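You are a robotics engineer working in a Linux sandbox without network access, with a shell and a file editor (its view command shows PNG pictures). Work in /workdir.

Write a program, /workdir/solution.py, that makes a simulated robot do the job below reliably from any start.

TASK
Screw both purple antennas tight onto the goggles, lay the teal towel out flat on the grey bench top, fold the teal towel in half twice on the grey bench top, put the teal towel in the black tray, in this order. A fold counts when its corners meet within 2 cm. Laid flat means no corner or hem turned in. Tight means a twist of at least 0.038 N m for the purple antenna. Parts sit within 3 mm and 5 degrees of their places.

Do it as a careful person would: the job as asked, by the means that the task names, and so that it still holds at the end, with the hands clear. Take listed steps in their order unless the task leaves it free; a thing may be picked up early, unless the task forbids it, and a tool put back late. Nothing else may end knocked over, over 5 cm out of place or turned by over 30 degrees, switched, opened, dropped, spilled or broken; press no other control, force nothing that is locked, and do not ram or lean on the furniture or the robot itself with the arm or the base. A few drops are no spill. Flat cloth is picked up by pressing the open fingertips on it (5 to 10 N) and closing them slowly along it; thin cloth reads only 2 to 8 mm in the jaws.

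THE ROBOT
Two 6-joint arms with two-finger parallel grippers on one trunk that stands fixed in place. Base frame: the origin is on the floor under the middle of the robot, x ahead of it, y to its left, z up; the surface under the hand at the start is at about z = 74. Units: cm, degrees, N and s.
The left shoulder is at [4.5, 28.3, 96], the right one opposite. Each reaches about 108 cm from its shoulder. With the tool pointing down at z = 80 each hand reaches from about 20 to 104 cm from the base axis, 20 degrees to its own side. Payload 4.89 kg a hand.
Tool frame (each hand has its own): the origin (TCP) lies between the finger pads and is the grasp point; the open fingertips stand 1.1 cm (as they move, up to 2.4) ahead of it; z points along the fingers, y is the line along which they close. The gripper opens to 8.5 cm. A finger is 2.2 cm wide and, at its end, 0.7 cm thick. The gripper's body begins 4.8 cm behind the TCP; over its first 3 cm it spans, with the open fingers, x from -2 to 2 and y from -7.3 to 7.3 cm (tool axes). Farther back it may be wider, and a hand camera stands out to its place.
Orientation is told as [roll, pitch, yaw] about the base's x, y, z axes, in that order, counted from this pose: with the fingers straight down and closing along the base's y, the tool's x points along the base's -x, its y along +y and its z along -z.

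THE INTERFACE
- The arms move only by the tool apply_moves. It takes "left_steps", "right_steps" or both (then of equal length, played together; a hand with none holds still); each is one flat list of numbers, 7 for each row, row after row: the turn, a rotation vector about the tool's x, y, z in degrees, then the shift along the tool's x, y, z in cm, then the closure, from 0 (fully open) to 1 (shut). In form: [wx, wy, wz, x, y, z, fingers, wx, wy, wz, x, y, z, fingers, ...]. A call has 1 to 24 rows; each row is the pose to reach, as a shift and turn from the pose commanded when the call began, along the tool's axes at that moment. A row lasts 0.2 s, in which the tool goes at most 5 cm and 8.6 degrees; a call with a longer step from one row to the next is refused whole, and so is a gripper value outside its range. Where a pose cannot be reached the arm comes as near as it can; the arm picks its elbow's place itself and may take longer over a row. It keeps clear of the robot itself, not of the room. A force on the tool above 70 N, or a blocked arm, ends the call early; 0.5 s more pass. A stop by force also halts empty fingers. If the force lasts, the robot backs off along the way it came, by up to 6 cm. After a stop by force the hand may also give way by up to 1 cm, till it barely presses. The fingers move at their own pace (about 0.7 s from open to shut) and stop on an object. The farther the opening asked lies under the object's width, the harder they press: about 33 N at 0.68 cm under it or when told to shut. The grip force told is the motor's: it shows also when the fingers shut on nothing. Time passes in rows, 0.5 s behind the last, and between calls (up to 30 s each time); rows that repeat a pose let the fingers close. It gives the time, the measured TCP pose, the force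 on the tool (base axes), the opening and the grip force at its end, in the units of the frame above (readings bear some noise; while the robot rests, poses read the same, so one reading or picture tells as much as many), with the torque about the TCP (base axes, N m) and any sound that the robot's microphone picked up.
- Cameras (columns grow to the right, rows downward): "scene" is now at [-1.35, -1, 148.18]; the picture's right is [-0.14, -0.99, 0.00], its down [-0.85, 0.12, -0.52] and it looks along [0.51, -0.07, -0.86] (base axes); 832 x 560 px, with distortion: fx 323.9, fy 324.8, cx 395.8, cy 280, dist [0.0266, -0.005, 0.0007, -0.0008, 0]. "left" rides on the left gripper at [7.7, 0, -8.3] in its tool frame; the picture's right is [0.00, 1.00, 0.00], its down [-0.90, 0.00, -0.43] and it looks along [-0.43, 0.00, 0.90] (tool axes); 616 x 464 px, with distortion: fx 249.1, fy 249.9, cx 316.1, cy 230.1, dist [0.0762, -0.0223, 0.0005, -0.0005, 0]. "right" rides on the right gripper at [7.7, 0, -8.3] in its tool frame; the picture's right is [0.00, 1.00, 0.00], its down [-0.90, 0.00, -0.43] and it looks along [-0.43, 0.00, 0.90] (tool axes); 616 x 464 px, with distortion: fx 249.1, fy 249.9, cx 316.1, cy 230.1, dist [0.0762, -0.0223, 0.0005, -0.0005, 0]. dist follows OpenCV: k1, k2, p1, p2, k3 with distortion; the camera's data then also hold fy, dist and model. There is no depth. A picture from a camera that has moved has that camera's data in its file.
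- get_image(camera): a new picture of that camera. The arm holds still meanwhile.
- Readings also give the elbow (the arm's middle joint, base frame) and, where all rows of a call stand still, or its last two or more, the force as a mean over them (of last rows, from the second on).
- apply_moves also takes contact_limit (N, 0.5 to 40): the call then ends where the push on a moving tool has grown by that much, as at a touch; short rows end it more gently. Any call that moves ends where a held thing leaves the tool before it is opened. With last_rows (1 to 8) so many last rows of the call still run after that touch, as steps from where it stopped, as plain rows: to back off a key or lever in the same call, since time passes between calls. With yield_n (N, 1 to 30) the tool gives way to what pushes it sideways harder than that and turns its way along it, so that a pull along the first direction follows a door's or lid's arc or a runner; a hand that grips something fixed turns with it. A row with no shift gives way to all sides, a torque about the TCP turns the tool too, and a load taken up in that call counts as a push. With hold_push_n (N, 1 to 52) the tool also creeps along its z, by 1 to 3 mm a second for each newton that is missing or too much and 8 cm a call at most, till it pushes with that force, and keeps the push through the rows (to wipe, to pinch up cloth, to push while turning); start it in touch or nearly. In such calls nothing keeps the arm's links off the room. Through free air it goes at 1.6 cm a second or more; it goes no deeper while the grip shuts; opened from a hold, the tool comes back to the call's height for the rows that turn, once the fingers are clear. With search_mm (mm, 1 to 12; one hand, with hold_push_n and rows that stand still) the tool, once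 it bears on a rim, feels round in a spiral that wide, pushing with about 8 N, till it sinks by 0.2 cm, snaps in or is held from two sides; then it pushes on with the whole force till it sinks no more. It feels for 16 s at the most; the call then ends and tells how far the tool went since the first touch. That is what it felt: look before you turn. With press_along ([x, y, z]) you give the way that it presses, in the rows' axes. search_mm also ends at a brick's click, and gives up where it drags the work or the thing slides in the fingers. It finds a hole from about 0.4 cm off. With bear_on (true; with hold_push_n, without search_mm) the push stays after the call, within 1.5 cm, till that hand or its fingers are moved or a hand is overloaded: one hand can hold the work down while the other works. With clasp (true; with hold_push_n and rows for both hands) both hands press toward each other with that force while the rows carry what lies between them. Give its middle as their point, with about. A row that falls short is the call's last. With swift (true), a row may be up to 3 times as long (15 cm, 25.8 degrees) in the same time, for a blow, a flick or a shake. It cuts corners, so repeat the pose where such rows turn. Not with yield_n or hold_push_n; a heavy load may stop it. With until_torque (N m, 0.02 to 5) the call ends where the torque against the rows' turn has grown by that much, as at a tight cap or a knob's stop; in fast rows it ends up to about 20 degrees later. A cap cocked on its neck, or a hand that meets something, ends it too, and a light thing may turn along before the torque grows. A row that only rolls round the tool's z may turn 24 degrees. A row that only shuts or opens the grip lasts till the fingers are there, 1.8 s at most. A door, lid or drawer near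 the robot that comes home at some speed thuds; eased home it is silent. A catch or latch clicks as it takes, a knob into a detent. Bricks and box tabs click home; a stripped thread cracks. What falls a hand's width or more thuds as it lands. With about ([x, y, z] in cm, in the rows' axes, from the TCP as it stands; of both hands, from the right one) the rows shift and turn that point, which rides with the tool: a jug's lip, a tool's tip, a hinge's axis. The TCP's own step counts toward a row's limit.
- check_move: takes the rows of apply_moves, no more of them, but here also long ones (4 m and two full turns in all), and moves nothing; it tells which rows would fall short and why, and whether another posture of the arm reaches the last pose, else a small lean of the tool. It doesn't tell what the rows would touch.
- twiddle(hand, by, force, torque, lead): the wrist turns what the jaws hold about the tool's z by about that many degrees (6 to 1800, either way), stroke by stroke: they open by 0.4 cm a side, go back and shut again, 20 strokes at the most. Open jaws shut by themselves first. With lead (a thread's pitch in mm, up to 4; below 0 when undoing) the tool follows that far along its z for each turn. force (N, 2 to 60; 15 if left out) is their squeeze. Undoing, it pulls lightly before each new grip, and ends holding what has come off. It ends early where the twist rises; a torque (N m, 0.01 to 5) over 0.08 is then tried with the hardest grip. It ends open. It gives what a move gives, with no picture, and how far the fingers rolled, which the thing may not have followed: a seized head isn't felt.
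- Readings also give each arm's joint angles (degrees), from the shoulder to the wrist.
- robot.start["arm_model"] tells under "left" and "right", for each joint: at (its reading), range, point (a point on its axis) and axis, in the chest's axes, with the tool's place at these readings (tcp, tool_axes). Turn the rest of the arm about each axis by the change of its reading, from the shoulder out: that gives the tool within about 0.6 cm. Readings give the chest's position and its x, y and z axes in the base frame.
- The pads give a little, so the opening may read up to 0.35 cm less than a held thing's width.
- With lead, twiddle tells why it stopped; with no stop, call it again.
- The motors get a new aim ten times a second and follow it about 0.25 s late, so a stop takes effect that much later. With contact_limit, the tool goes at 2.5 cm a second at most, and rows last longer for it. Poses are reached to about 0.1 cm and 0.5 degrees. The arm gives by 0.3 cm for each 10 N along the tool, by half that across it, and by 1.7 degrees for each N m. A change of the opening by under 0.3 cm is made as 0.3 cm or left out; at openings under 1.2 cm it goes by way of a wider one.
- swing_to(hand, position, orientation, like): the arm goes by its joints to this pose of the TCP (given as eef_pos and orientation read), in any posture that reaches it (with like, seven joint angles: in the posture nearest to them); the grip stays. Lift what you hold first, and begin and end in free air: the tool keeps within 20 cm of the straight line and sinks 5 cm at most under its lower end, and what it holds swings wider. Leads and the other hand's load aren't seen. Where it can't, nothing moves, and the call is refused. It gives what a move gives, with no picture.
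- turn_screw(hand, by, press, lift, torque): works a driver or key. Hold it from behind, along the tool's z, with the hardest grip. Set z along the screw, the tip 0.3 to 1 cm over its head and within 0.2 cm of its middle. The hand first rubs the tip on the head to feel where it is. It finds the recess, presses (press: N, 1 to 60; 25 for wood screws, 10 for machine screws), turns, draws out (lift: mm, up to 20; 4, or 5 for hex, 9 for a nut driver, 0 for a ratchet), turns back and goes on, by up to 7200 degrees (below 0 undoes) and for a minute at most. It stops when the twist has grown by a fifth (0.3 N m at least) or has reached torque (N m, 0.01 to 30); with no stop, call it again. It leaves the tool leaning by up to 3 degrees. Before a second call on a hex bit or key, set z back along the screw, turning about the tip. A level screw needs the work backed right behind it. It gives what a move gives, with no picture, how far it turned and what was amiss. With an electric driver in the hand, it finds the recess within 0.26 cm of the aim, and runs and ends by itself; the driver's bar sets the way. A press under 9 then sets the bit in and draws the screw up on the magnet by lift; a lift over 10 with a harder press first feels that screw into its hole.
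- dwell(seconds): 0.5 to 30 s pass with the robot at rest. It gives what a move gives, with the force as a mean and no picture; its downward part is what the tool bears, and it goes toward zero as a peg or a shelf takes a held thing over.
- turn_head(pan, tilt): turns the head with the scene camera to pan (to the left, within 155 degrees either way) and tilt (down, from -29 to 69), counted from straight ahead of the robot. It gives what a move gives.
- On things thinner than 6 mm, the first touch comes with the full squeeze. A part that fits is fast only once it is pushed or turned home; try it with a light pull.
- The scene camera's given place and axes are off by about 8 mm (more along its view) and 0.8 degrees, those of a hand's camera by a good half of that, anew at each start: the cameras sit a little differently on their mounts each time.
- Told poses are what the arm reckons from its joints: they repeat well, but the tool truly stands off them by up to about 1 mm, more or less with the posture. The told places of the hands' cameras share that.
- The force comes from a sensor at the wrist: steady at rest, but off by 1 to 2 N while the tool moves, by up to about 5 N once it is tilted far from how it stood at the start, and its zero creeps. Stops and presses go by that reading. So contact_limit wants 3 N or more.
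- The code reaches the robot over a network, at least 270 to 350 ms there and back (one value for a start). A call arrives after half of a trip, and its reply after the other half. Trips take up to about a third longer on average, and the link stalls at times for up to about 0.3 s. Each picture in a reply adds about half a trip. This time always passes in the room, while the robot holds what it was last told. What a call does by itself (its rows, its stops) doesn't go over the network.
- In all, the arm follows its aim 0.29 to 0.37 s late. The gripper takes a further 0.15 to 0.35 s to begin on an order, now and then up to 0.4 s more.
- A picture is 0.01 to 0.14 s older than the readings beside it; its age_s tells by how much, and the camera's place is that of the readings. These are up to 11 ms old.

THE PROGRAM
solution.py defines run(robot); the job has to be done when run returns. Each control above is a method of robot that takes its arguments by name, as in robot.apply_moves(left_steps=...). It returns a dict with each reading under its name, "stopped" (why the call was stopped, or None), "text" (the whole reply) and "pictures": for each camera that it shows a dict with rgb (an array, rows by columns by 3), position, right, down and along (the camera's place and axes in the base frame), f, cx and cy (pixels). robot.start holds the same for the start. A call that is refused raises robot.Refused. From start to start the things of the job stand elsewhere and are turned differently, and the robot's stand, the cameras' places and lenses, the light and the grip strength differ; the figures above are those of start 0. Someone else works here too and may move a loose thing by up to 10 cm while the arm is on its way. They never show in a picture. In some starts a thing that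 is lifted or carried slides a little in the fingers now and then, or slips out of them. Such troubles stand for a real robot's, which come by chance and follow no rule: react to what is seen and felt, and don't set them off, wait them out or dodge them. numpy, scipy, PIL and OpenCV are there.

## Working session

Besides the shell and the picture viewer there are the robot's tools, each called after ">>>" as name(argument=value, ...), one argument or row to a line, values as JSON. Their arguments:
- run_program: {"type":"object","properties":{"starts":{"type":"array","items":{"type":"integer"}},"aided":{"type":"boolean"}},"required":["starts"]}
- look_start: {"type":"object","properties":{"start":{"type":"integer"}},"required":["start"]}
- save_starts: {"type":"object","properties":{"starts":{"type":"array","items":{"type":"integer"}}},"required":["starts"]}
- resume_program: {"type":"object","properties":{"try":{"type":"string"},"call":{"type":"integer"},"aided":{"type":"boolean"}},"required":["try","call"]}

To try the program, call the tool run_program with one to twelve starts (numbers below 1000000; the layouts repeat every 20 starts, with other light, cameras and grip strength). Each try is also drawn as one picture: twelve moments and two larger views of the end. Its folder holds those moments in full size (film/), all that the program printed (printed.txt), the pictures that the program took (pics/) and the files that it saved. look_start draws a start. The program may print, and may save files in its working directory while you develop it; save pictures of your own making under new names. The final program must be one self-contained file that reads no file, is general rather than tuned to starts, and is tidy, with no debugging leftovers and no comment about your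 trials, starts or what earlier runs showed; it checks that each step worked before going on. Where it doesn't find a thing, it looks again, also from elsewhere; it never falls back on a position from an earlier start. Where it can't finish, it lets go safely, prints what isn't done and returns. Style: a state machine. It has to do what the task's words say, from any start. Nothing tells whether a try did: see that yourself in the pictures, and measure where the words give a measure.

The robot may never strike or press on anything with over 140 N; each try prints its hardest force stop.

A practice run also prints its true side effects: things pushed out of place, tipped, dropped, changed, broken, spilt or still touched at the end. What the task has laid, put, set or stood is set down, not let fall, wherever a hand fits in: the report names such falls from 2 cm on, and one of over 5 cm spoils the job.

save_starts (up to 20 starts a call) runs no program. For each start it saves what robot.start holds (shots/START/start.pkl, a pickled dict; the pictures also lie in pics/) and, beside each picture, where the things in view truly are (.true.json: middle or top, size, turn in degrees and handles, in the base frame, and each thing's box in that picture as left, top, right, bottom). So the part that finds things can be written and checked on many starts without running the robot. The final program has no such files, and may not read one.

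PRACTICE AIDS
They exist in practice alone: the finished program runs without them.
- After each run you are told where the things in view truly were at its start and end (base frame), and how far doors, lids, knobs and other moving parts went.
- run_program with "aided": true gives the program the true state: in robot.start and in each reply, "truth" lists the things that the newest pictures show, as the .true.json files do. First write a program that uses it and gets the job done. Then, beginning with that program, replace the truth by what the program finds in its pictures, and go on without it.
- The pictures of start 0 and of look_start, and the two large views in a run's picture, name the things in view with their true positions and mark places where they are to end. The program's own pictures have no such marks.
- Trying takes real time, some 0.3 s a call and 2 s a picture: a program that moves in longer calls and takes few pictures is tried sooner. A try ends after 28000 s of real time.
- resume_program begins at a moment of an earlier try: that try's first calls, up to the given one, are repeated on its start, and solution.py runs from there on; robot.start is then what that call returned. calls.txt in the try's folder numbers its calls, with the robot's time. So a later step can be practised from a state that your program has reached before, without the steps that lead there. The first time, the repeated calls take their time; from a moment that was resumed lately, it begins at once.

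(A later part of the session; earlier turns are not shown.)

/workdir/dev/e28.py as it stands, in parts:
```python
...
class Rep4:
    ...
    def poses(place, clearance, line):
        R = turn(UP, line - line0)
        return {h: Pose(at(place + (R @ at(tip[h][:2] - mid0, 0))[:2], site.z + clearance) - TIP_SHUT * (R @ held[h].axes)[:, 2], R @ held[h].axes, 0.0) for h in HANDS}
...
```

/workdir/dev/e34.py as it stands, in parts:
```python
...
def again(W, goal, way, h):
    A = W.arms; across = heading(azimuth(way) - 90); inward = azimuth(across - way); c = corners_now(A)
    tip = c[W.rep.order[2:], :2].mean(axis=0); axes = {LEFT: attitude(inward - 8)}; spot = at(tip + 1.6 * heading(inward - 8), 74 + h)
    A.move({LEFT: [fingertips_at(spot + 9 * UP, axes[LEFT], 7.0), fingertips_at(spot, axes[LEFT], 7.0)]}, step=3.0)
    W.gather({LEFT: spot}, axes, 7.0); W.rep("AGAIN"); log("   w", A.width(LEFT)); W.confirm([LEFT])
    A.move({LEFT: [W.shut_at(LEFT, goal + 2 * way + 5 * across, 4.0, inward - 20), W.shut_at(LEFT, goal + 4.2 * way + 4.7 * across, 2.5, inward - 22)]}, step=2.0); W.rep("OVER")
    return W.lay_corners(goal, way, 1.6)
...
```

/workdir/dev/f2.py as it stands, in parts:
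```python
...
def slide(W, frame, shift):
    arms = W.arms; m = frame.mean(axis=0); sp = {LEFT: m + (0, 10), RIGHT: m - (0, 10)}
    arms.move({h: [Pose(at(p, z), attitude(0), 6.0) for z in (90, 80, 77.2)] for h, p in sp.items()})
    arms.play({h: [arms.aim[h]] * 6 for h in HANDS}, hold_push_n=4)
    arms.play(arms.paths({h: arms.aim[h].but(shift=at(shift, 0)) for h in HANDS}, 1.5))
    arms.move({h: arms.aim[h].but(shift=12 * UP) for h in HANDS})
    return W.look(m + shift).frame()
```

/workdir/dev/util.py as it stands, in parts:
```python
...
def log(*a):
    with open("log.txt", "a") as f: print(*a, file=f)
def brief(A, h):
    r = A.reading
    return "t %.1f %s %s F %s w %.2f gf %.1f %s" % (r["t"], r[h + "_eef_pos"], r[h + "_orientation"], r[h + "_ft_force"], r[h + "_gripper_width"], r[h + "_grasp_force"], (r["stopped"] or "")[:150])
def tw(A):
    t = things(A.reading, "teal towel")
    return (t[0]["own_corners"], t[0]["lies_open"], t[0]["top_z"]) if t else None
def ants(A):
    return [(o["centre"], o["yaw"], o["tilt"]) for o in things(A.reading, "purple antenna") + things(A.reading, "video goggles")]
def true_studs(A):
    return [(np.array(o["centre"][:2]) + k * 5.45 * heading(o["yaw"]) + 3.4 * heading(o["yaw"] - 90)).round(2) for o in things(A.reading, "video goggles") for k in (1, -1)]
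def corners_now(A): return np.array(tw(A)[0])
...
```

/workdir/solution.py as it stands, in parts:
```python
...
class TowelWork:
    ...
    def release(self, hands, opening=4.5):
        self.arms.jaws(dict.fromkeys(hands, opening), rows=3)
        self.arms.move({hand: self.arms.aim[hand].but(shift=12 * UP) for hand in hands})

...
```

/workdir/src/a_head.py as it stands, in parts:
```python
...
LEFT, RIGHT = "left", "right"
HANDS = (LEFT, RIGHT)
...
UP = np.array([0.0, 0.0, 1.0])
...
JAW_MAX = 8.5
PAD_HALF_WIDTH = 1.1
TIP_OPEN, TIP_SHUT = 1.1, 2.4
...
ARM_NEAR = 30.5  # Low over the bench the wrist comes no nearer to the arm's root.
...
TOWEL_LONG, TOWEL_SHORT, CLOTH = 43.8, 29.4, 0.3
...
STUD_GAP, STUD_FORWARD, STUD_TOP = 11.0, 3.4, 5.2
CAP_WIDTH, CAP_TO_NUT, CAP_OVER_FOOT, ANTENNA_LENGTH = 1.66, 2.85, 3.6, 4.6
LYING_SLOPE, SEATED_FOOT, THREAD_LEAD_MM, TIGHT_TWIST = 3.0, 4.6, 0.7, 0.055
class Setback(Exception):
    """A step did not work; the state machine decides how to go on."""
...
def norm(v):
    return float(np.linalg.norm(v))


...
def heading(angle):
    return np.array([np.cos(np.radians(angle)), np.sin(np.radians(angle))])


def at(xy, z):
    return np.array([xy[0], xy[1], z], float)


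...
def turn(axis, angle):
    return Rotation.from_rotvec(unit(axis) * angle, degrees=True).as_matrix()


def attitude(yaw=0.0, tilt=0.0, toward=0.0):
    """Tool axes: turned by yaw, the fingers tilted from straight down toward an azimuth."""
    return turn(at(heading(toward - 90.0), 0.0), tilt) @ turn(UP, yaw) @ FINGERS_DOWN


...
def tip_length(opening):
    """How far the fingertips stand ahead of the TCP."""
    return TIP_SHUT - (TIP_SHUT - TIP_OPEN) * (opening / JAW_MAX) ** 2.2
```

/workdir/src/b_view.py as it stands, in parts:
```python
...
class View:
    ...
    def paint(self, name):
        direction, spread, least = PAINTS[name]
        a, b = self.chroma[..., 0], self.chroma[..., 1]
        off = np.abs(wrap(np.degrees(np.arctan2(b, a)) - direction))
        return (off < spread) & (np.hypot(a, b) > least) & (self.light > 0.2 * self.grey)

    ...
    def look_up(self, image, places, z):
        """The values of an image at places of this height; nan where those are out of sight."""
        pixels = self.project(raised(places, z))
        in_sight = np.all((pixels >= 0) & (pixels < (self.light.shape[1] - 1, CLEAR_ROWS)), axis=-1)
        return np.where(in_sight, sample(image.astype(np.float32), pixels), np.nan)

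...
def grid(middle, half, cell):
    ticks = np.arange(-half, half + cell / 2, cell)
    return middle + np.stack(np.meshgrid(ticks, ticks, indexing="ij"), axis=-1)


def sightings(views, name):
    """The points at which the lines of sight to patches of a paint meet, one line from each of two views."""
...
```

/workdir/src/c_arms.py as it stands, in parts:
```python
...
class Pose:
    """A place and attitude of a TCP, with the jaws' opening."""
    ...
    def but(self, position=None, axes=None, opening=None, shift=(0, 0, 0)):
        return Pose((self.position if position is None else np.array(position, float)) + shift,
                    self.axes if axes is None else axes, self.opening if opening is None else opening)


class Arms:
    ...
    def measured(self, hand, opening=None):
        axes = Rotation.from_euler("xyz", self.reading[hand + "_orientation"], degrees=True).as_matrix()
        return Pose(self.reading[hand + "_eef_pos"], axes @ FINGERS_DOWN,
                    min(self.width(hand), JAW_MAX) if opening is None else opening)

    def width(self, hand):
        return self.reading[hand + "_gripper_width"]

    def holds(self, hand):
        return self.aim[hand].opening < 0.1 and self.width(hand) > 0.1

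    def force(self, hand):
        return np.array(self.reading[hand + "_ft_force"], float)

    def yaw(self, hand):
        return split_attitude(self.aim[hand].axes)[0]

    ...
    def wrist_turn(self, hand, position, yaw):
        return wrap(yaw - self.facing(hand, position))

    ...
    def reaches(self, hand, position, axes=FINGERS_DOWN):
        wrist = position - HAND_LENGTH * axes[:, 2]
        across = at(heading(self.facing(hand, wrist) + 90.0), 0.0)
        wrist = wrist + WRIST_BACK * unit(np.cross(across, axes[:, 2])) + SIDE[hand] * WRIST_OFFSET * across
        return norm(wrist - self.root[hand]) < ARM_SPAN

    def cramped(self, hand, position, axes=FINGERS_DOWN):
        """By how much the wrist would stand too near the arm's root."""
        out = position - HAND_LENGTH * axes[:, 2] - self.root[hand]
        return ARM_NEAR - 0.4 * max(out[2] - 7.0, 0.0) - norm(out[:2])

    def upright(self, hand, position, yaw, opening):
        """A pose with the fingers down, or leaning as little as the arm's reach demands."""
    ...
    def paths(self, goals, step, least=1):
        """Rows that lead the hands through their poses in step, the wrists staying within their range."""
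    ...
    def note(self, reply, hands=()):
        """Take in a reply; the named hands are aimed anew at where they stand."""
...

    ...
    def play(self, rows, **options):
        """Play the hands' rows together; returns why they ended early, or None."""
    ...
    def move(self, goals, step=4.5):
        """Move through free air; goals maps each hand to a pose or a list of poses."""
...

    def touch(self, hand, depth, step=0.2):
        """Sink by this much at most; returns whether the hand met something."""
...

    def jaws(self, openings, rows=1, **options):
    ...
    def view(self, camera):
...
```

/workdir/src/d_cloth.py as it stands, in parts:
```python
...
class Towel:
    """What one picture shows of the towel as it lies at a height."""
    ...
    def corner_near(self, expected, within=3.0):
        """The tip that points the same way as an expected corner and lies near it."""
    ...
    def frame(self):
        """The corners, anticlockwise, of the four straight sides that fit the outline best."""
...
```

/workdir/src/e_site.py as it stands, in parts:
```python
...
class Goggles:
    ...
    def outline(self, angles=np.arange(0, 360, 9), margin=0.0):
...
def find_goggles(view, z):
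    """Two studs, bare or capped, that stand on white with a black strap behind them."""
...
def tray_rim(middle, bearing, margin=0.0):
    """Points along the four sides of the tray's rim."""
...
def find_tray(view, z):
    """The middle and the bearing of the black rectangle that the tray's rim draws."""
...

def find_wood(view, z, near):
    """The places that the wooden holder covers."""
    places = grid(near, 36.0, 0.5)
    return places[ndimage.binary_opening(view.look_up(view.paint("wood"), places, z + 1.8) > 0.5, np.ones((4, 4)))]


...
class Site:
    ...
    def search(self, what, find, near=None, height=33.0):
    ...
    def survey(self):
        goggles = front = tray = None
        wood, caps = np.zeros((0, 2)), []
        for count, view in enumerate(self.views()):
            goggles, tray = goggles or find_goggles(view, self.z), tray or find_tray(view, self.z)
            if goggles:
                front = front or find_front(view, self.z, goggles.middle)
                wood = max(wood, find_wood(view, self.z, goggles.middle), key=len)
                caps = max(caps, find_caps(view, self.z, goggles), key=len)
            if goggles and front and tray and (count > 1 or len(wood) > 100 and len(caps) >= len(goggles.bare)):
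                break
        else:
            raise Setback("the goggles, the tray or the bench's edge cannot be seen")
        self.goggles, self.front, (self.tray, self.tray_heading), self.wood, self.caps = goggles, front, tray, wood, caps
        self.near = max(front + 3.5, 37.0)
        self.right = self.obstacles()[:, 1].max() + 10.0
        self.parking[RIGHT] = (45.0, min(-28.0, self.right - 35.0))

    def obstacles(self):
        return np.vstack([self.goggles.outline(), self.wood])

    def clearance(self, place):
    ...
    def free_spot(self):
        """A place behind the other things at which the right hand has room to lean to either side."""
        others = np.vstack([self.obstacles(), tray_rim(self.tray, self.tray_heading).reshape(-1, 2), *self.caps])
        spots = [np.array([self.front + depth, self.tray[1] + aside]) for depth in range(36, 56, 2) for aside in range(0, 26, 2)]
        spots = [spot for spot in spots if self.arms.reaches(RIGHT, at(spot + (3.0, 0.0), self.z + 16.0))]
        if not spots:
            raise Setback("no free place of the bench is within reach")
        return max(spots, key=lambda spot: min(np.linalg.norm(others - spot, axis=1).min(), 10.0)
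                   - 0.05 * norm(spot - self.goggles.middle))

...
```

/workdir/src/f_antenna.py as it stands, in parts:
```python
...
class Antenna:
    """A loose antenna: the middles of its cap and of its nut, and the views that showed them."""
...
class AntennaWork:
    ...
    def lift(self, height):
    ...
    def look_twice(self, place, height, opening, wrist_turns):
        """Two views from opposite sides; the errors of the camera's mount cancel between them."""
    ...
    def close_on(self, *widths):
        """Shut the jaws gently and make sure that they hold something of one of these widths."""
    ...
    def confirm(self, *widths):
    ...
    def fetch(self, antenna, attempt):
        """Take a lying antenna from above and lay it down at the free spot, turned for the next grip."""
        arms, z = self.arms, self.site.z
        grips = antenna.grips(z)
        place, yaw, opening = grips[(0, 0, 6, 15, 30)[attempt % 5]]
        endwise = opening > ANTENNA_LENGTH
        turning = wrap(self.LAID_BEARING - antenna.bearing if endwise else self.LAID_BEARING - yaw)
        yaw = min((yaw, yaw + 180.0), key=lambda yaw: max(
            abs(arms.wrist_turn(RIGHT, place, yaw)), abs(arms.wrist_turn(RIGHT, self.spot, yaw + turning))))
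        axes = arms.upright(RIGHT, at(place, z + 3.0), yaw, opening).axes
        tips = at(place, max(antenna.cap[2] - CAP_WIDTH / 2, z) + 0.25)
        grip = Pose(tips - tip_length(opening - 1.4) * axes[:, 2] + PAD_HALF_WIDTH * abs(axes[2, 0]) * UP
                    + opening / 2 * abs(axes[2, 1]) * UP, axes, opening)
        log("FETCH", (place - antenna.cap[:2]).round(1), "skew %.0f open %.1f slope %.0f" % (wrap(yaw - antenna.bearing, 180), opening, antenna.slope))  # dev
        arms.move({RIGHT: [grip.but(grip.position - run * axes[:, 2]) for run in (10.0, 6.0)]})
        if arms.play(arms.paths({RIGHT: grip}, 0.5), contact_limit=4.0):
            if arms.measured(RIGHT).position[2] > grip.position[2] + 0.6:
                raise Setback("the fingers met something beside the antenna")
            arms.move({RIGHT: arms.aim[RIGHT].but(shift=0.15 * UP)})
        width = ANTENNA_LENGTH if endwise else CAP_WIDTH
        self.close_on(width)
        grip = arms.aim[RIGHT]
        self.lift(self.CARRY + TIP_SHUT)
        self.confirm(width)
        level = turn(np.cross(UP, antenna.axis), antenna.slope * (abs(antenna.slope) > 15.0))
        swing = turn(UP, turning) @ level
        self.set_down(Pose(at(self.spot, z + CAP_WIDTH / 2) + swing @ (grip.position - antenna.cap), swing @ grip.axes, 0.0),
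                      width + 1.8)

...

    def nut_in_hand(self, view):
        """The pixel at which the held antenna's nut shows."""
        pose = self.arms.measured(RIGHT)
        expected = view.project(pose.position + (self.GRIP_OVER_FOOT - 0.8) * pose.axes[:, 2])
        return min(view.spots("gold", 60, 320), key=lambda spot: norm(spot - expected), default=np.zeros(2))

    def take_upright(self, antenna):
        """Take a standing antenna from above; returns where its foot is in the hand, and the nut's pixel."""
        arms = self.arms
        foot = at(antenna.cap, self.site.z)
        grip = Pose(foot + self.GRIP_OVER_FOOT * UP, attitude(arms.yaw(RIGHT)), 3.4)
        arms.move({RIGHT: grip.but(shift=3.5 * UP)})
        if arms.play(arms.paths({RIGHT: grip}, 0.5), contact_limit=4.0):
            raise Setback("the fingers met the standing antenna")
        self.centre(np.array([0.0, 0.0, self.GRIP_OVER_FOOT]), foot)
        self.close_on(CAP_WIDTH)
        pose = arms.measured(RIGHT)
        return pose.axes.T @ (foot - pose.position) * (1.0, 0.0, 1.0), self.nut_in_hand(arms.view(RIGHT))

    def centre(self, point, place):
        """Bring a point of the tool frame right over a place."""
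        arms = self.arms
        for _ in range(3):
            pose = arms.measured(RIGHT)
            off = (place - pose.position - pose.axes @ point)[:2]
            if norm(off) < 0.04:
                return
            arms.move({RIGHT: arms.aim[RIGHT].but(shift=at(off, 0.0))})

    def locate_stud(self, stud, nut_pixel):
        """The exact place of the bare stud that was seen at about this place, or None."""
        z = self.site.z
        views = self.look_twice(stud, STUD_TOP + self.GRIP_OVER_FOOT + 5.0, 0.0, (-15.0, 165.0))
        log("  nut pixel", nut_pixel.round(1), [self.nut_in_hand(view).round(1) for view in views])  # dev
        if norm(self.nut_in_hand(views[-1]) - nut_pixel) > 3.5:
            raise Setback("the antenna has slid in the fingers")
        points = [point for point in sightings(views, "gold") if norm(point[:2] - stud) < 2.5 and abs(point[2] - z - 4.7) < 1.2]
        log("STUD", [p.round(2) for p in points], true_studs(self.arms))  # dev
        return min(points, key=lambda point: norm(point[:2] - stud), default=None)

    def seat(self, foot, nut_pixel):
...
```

```bash
cd /workdir; cp src/g_towel.py dev/g_towel_055.py; cp src/f_antenna.py dev/f_antenna_055.py; python3 - <<'E'
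import re
p='src/f_antenna.py'; s=open(p).read()
i=s.index('    def nut_in_hand(self, view):')
s=s[:i]+'''    def nut_in_hand(self, view):
        """Where the held antenna's nut shows in the tool frame, taken to lie midway along the pads."""
        pose, spots = self.arms.measured(RIGHT), view.spots("gold", 60, 320)
        if not spots:
            raise Setback("the antenna's nut cannot be seen in the hand")
        eye, rays = pose.axes.T @ (view.position - pose.position), view.rays(spots) @ pose.axes
        return min(eye - rays * eye[0] / rays[:, :1], key=lambda point: norm(point - (0.0, 0.0, self.GRIP_OVER_FOOT - 0.8)))

    def take_upright(self, antenna):
        """Take a standing antenna from above; returns where its foot is in the tool frame."""
        arms = self.arms
        foot = antenna.cap - CAP_OVER_FOOT * UP
        grip = Pose(foot + self.GRIP_OVER_FOOT * UP, attitude(arms.yaw(RIGHT)), 3.4)
        arms.move({RIGHT: grip.but(shift=3.5 * UP)})
        if arms.play(arms.paths({RIGHT: grip}, 0.5), contact_limit=4.0):
            raise Setback("the fingers met the standing antenna")
        self.centre(np.array([0.0, 0.0, self.GRIP_OVER_FOOT]), foot)
        self.close_on(CAP_WIDTH)
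        pose = arms.measured(RIGHT)
        return pose.axes.T @ (foot - pose.position) * (1.0, 0.0, 1.0)

    def centre(self, point, place):
        """Bring a point of the tool frame right over a place."""
        arms = self.arms
        for _ in range(3):
            pose = arms.measured(RIGHT)
            off = (place - pose.position - pose.axes @ point)[:2]
            if norm(off) < 0.04:
                return
            arms.move({RIGHT: arms.aim[RIGHT].but(shift=at(off, 0.0))})

    def locate_stud(self, nut):
        """The exact place of a bare stud; nut is where the held antenna's nut showed at first."""
        site = self.site
        for attempt in range(3):
            if attempt:
                site.goggles = site.search("the goggles", lambda view: find_goggles(view, site.z), site.goggles.middle, 26.0)
            for stud in site.goggles.bare[:1]:
                views = self.look_twice(stud, STUD_TOP + self.GRIP_OVER_FOOT + 5.0, 0.0, (-15.0, 165.0))
                self.confirm(CAP_WIDTH)
                log("  nut", nut.round(2), self.nut_in_hand(views[-1]).round(2))  # dev
                if norm(self.nut_in_hand(views[-1]) - nut) > 0.4:
                    raise Setback("the antenna has slid in the fingers")
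                for point in sightings(views, "gold"):
                    if norm(point[:2] - stud) < 2.5 and abs(point[2] - site.z - STUD_TOP + 0.5) < 1.2:
                        log("STUD", point.round(2), true_studs(self.arms))  # dev
                        return point[:2]
        raise Setback("no bare stud can be seen")

    def seat(self, foot):
        """Set the held antenna's nut over a bare stud; returns the stud's place."""
        arms, top = self.arms, self.site.z + STUD_TOP
        nut = self.nut_in_hand(arms.view(RIGHT))
        self.lift(self.CARRY + self.GRIP_OVER_FOOT)
        stud = self.locate_stud(nut)
        axes = attitude(arms.yaw(RIGHT))
        arms.move({RIGHT: Pose(at(stud, top + 0.7) - axes @ foot, axes, 0.0)}, step=2.0)
        self.centre(foot, stud)
        arms.touch(RIGHT, 1.8)
        for feeling in ({}, {"search_mm": 3.0}):
            arms.play({RIGHT: [arms.aim[RIGHT]] * 8}, hold_push_n=5.0, **feeling)
            slid = self.nut_in_hand(arms.view(RIGHT))[2] - nut[2]
            sunk = top - (arms.measured(RIGHT).position[2] - foot[2] - slid)
            log("SEAT sunk %.2f slid %.2f" % (sunk, slid), brief(arms, RIGHT), ants(arms))  # dev
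            if 0.3 < sunk < 0.95:
                return stud
        self.unscrew()
        raise Setback("the nut did not go over the stud")

    def locate_seated(self, stud):
        """The antenna that stands on the stud at about this place."""
        height = self.site.z + SEATED_FOOT + CAP_OVER_FOOT
        views = self.look_twice(stud, SEATED_FOOT + 13.0, JAW_MAX, (-15.0, 165.0))
        for cap in sightings(views, "purple"):
            if norm(cap[:2] - stud) < 2.5 and abs(cap[2] - height) < 1.5:
                return Antenna(at(cap, height), at(cap, height - CAP_TO_NUT), views)
        raise Setback("no antenna stands on the stud")

    # Screwing.

    def twist(self):
        return self.arms.reading["right_torque"][2]

    def roll(self, angles, **options):
        """Turn the held antenna in, bearing down so that the goggles stay put; returns why that ended early."""
        aim = self.arms.aim[RIGHT]
        rows = [aim.but(axes=aim.axes @ turn(UP, angle)) for angle in angles]
        return self.arms.play({RIGHT: rows}, hold_push_n=4.0, **options)

    def tighten(self, idle):
        """Turn on in small steps till the twist stands well over the idle reading; returns whether it did."""
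        twists = [0.0]
        for _ in range(5):
            self.roll((3.0, 6.0, 7.0, 7.0, 7.0))
            twists.append(self.twist() - idle)
            if np.mean(twists[-2:]) > TIGHT_TWIST:
                log("TIGHT", np.round(twists, 3), ants(self.arms))  # dev
                return True
        log("NOT TIGHT", np.round(twists, 3), ants(self.arms))  # dev
        return False

    def screw(self):
        """Run the seated antenna down in long strokes and tighten it."""
        arms, idle = self.arms, []
        for _ in range(7):
            tight = self.roll(np.linspace(12.0, 288.0, 24), until_torque=0.04) and self.tighten(np.mean(idle or [0.0]))
            log("  stroke", brief(arms, RIGHT)[:110], arms.reading["right_torque"], ants(arms))  # dev
            arms.jaws({RIGHT: 3.0})
            if tight:
                return
            idle.append(self.twist())
            aim = arms.aim[RIGHT]
            back = arms.wrist_turn(RIGHT, aim.position, arms.yaw(RIGHT)) - 165.0
            arms.move({RIGHT: aim.but(axes=aim.axes @ turn(UP, back))})
            idle.append(self.twist())
            self.close_on(CAP_WIDTH)
            idle.append(self.twist())
        self.unscrew()
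        raise Setback("the antenna does not come tight")

    def unscrew(self):
        """Undo whatever thread has caught, so that the antenna can be lifted without the goggles."""
        self.arms.note(self.arms.robot.twiddle(hand=RIGHT, by=-1400.0, lead=-THREAD_LEAD_MM), [RIGHT])

    def let_go(self):
        """Put what the hand may hold down at the free spot, and rise with open jaws."""
        arms, z = self.arms, self.site.z
        if arms.holds(RIGHT):
            self.lift(self.CARRY + self.GRIP_OVER_FOOT)
            arms.move({RIGHT: [arms.aim[RIGHT].but(at(self.spot, z + height)) for height in (self.CARRY + self.GRIP_OVER_FOOT, 7.0)]})
            arms.touch(RIGHT, 5.0)
        arms.jaws({RIGHT: min(arms.width(RIGHT) + 1.5, JAW_MAX)}, rows=4)
        self.lift(14.0)
'''
s=s.replace('''        yaw = min((yaw, yaw + 180.0), key=lambda yaw: max(
            abs(arms.wrist_turn(RIGHT, place, yaw)), abs(arms.wrist_turn(RIGHT, self.spot, yaw + turning))))
''','''        yaw, turning = min(((yaw + flip, turning - share * turning) for flip in (0.0, 180.0) for share in (0.0, 0.5)),
                           key=lambda choice: max(abs(arms.wrist_turn(RIGHT, place, choice[0])),
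                                                  abs(arms.wrist_turn(RIGHT, self.spot, sum(choice))), 160.0))
''')
open(p,'w').write(s)
E
grep -n "yaw, turning" -A3 src/f_antenna.py
```

```text
117:        yaw, turning = min(((yaw + flip, turning - share * turning) for flip in (0.0, 180.0) for share in (0.0, 0.5)),
118-                           key=lambda choice: max(abs(arms.wrist_turn(RIGHT, place, choice[0])),
119-                                                  abs(arms.wrist_turn(RIGHT, self.spot, sum(choice))), 160.0))
120-        axes = arms.upright(RIGHT, at(place, z + 3.0), yaw, opening).axes
```

```bash
cd /workdir; python3 - <<'E'
p='src/f_antenna.py'; s=open(p).read()
s=s.replace("arms, idle = self.arms, []","arms, idle = self.arms, [self.twist()]").replace("np.mean(idle or [0.0])","np.mean(idle)")
open(p,'w').write(s)

p='src/e_site.py'; s=open(p).read()
s=s.replace('''def find_wood(view, z, near):
    """The places that the wooden holder covers."""
    places = grid(near, 36.0, 0.5)
    return places[ndimage.binary_opening(view.look_up(view.paint("wood"), places, z + 1.8) > 0.5, np.ones((4, 4)))]
''','''def find_paint(view, name, z):
    """The places that a large thing of this paint covers."""
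    places = grid(view.position[:2], 60.0, 0.5)
    return places[ndimage.binary_opening(view.look_up(view.paint(name), places, z + 1.8) > 0.5, np.ones((4, 4)))]
''')
s=s.replace('''        wood, caps = np.zeros((0, 2)), []
''','''        wood = teal = np.zeros((0, 2))
        caps = []
''')
s=s.replace('''                wood = max(wood, find_wood(view, self.z, goggles.middle), key=len)
''','''                wood = max(wood, [place for place in find_paint(view, "wood", self.z) if norm(place - goggles.middle) < 40.0], key=len)
                teal = max(teal, find_paint(view, "teal", self.z), key=len)
''')
s=s.replace('''        self.goggles, self.front, (self.tray, self.tray_heading), self.wood, self.caps = goggles, front, tray, wood, caps
''','''        self.goggles, self.front, (self.tray, self.tray_heading) = goggles, front, tray
        self.wood, self.teal, self.caps = wood, teal, caps
''')
s=s.replace('''        return np.vstack([self.goggles.outline(), self.wood])
''','''        return np.vstack([self.goggles.outline(), *self.wood, *tray_rim(self.tray, self.tray_heading)])
''')
s=s.replace('''np.vstack([self.obstacles(), tray_rim(self.tray, self.tray_heading).reshape(-1, 2), *self.caps])''','''np.vstack([self.obstacles(), self.teal, *self.caps])''')
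s=s.replace('''    def obstacles(self):''','''    def find_tray_again(self):
        """Look at the tray from right above it."""
        self.tray, self.tray_heading = self.search("the tray", lambda view: find_tray(view, self.z), self.tray - (1.0, 0.0))

    def obstacles(self):''')
open(p,'w').write(s)
E
cat > src/g_towel.py <<'E'


# ---------------------------------------------------------------- handling the towel

def fingertips_at(spot, axes, opening, order=None):
    """The pose whose lowest fingertip edge stands at a spot; order is the opening asked, if another."""
    edge = -PAD_HALF_WIDTH * np.sign(axes[2, 0]) * (abs(axes[2, 0]) > 0.1)
    return Pose(spot - axes @ (edge, 0.0, tip_length(opening)), axes, opening if order is None else order)


class ClothHands:
    """Pinches cloth, carries it between two hands and lets it go."""

    def __init__(self, arms, site):
        self.arms, self.site = arms, site
        self.span, self.splay, self.yaws = 0.0, 0.0, {}
        self.outward = dict.fromkeys(HANDS, 0.0)

    def height(self, clearance):
        """The TCP's height at which shut fingertips stand this far over the bench."""
        return self.site.z + TIP_SHUT + clearance

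    def shut_at(self, hand, place, clearance, yaw):
        return self.arms.upright(hand, at(place, self.height(clearance)), yaw, 0.0)

    def park(self, hand):
        return {hand: Pose(at(self.site.parking[hand], self.site.z + 30), attitude(), JAW_MAX)}

    def look(self, place, height=38.0):
        """See the whole towel from above."""
        for _ in range(3):
            self.arms.move({LEFT: self.arms.upright(LEFT, at(place - (3.0, 0.0), self.site.z + height), 0.0, JAW_MAX),
                            **self.park(RIGHT)})
            towel = Towel(self.arms.view(LEFT), self.site.z + CLOTH)
            if towel.whole and norm(towel.middle - place) < 12.0:
                break
            place = np.maximum(towel.middle, (ARM_NEAR, self.site.parking[RIGHT][1] + 25.0))
        log("LOOK", towel.middle.round(1), tw(self.arms))  # dev
        return towel

    def confirm(self, hands):
        if not all(self.arms.holds(hand) for hand in hands):
            raise Setback("the towel is not in the fingers")

    # Pinching.

    def press(self, places, axes, opening, thickness, push=6.5):
        """Set the open fingertips down at these places till they bear; returns the spots they then aim at."""
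        arms = self.arms
        spots = {hand: at(place, self.site.z + thickness) for hand, place in places.items()}

        def descend(rise):
            rows = arms.paths({hand: fingertips_at(spots[hand] + rise * UP, axes[hand], opening) for hand in spots}, 3.0)
            if arms.play({hand: poses + poses[-1:] * 2 for hand, poses in rows.items()}):
                raise Setback("the fingers met something on their way down")
            return {hand: arms.force(hand)[2] for hand in spots}

        arms.move({hand: fingertips_at(spots[hand] + 9.0 * UP, axes[hand], opening) for hand in spots})
        free = descend(4.0)
        for _ in range(8):
            lacking = {hand: push - force + free[hand] for hand, force in descend(0.0).items()}
            log("  press", ["%.2f %.1f" % (spots[h][2] - 74, push - lacking[h]) for h in spots])  # dev
            if all(-3.5 < lack < 1.8 for lack in lacking.values()):
                return spots
            for hand, lack in lacking.items():
                spots[hand] = spots[hand] - np.clip(0.05 * lack, -1.0, 0.4) * UP
        raise Setback("the fingers found no footing")

    def gather(self, spots, axes, opening, drifts):
        """Shut the pressed fingers slowly, drawing back as they lengthen, and lift what they have gathered."""
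        arms = self.arms
        for _ in range(4):
            widths = [*np.arange(max(map(arms.width, spots)) - 0.45, 1.2, -0.45), *[0.0] * 5]
            rolls = [0.1 * (-1) ** k for k in range(len(widths) - 1)] + [0.0]
            if not arms.play({hand: [fingertips_at(spot + at((opening - before) / 2 * drifts[hand], 0.22 * (width == 0)),
                                                   axes[hand] @ turn(UP, roll), before, width)
                                     for before, width, roll in zip([max(map(arms.width, spots))] + widths, widths, rolls)]
                              for hand, spot in spots.items()}):
                break
        for _ in range(3):
            if not arms.play({hand: [arms.aim[hand].but(shift=rise * UP, opening=0.0) for rise in (1.0, 2.5)]
                              for hand in spots}):
                break
        arms.note(arms.reading, list(spots))

    def pinch_axes(self, hand, corner, yaw, lean):
        """Tool axes with both fingertips level, leaning by this much or by as little more as the arm needs."""
        low, high = (at(corner.tip + corner.inward, self.site.z + rise) for rise in (2.0, 13.0))
        for more in sorted(range(-30, 31, 5), key=abs):
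            axes = attitude(yaw, lean + more, yaw if heading(yaw) @ corner.inward > 0 else yaw + 180.0)
            if self.arms.reaches(hand, high, axes) and self.arms.cramped(hand, low, axes) <= 0:
                return axes
        return self.arms.upright(hand, low if self.arms.cramped(hand, low) > 0 else high, yaw, 0.0).axes

    def pinch(self, corners, yaws, layers, bites, leans=None):
        """Look at each corner from close by and pinch it up; a hand that misses tries again.

        For a deep bite the fingers land on the bare bench beside the tip and slide in, so that no layer stays behind.
        """
        arms, corners, leans = self.arms, dict(corners), leans or {}
        opening = min(2 * max(bites.values()) + 3.8, JAW_MAX)
        for attempt in range(3):
            hands = [hand for hand in corners if not self.arms.holds(hand)]
            if not hands:
                break
            if attempt:
                self.release(hands)
            above = {hand: at(corners[hand].tip + corners[hand].inward, self.site.z + 13) for hand in hands}
            axes = {hand: self.pinch_axes(hand, corners[hand], yaws[hand], leans.get(hand, 0)) for hand in hands}
            arms.move({hand: Pose(above[hand], axes[hand], opening) for hand in hands})
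            places, slides = {}, {}
            for hand in hands:
                corner = Towel(arms.view(hand), self.site.z + min(layers, 3) * CLOTH).corner_near(corners[hand], 4.0)
                depth = bites[hand] + 0.3 * (corner.angle < 75) + 0.2 * (axes[hand][2, 2] > -0.98) + 0.5 * attempt
                corners[hand], slides[hand] = corner, (depth - 0.6) * (bites[hand] > 1.8) * corner.inward
                places[hand] = corner.tip + depth * corner.inward - slides[hand]
            spots = self.press(places, axes, opening, 0.0, 6.5 if layers == 1 else 4.5)
            if any(slide.any() for slide in slides.values()):
                spots = {hand: spot + at(slides[hand], 0.0) for hand, spot in spots.items()}
                arms.move({hand: fingertips_at(spots[hand], axes[hand], opening) for hand in hands}, step=0.5)
            self.gather(spots, axes, opening, dict.fromkeys(hands, np.zeros(2)))
            for h in hands: c = corners[h]; d = min(corners_now(arms) - arms.aim[h].position, key=norm); log("PQ", h, attempt, layers, "ang %.0f w %.2f along %.1f lat %.1f z %.1f" % (c.angle, arms.width(h), d[:2] @ c.inward, np.cross(c.inward, d[:2]), d[2]), "t", arms.reading["t"])  # dev
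        self.confirm(corners)
        return corners
E
sed -n '/def pinch_axes/,/return corners/p' dev/g_towel_055.py | head -5; grep -h "^PQ" runs/052_start{0,1,7}/log.txt | tail -30
```

```text
    def pinch_axes(self, hand, corner, yaw, lean):
        """Tool axes with both fingertips level, leaning by this much or by as little more as the arm needs."""
        low, high = (at(corner.tip + corner.inward, self.site.z + rise) for rise in (2.0, 13.0))
        for more in sorted(range(-30, 31, 5), key=abs):
            axes = attitude(yaw, lean + more, yaw if heading(yaw) @ corner.inward > 0 else yaw + 180.0)
PQ left 0 2 ang 95 w 0.65 along -1.7 lat -0.1 z -0.8 t 22.1
PQ right 0 1 ang 93 w 0.72 along -1.0 lat -0.1 z -2.2 t 49.0
PQ right 0 1 ang 99 w 0.32 along -0.1 lat 0.0 z -2.2 t 83.8
PQ left 0 1 ang 45 w 0.40 along -0.2 lat -0.0 z -0.9 t 83.8
PQ left 0 1 ang 90 w 0.24 along -0.1 lat 0.1 z -2.2 t 121.1
PQ right 0 1 ang 90 w 0.29 along -0.1 lat -0.0 z -2.1 t 121.1
PQ left 0 2 ang 90 w 0.48 along 0.2 lat -0.0 z -0.5 t 160.8
PQ right 0 2 ang 90 w 0.76 along 7.6 lat 8.2 z -1.5 t 175.7
PQ right 0 4 ang 90 w 1.08 along -1.6 lat -0.1 z -1.8 t 227.2
PQ left 0 2 ang 87 w 0.72 along 7.1 lat -6.2 z -4.8 t 21.6
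PQ left 0 1 ang 103 w 0.36 along -0.4 lat 0.0 z -2.0 t 61.5
PQ right 0 1 ang 88 w 0.44 along 0.5 lat 0.0 z -2.2 t 93.4
PQ right 0 1 ang 99 w 0.25 along -0.1 lat -0.0 z -2.0 t 133.4
PQ left 0 1 ang 49 w 0.40 along -1.3 lat -0.1 z -0.9 t 133.4
PQ left 0 1 ang 90 w 0.25 along 0.0 lat -0.1 z -2.2 t 171.6
PQ right 0 1 ang 90 w 0.55 along -0.1 lat 0.0 z -2.2 t 171.6
PQ left 0 1 ang 90 w 0.29 along -0.2 lat 0.0 z -2.2 t 209.8
PQ right 0 1 ang 90 w 0.65 along -0.4 lat 0.0 z -2.1 t 209.8
PQ left 0 2 ang 90 w 0.65 along -0.9 lat -0.1 z -1.7 t 254.1
PQ right 0 2 ang 90 w 0.72 along 7.3 lat 7.9 z -2.9 t 270.7
PQ left 0 2 ang 86 w 0.55 along -1.7 lat -0.0 z -2.2 t 23.6
PQ right 0 1 ang 102 w 0.60 along -2.3 lat 0.1 z -2.2 t 49.8
PQ right 0 1 ang 97 w 0.35 along -0.2 lat -0.0 z -2.2 t 95.0
PQ left 0 1 ang 50 w 0.25 along -0.0 lat -0.0 z 0.1 t 95.0
PQ left 0 1 ang 90 w 0.45 along -0.2 lat 0.0 z -1.8 t 134.8
PQ right 0 1 ang 90 w 0.40 along -0.2 lat 0.1 z -2.2 t 134.8
PQ left 0 2 ang 90 w 0.72 along -1.1 lat 0.1 z -0.1 t 180.6
PQ right 0 2 ang 90 w 0.85 along 7.6 lat 9.0 z -2.3 t 195.3
PQ right 0 4 ang 90 w 1.00 along -1.9 lat 0.4 z -1.5 t 246.6
```

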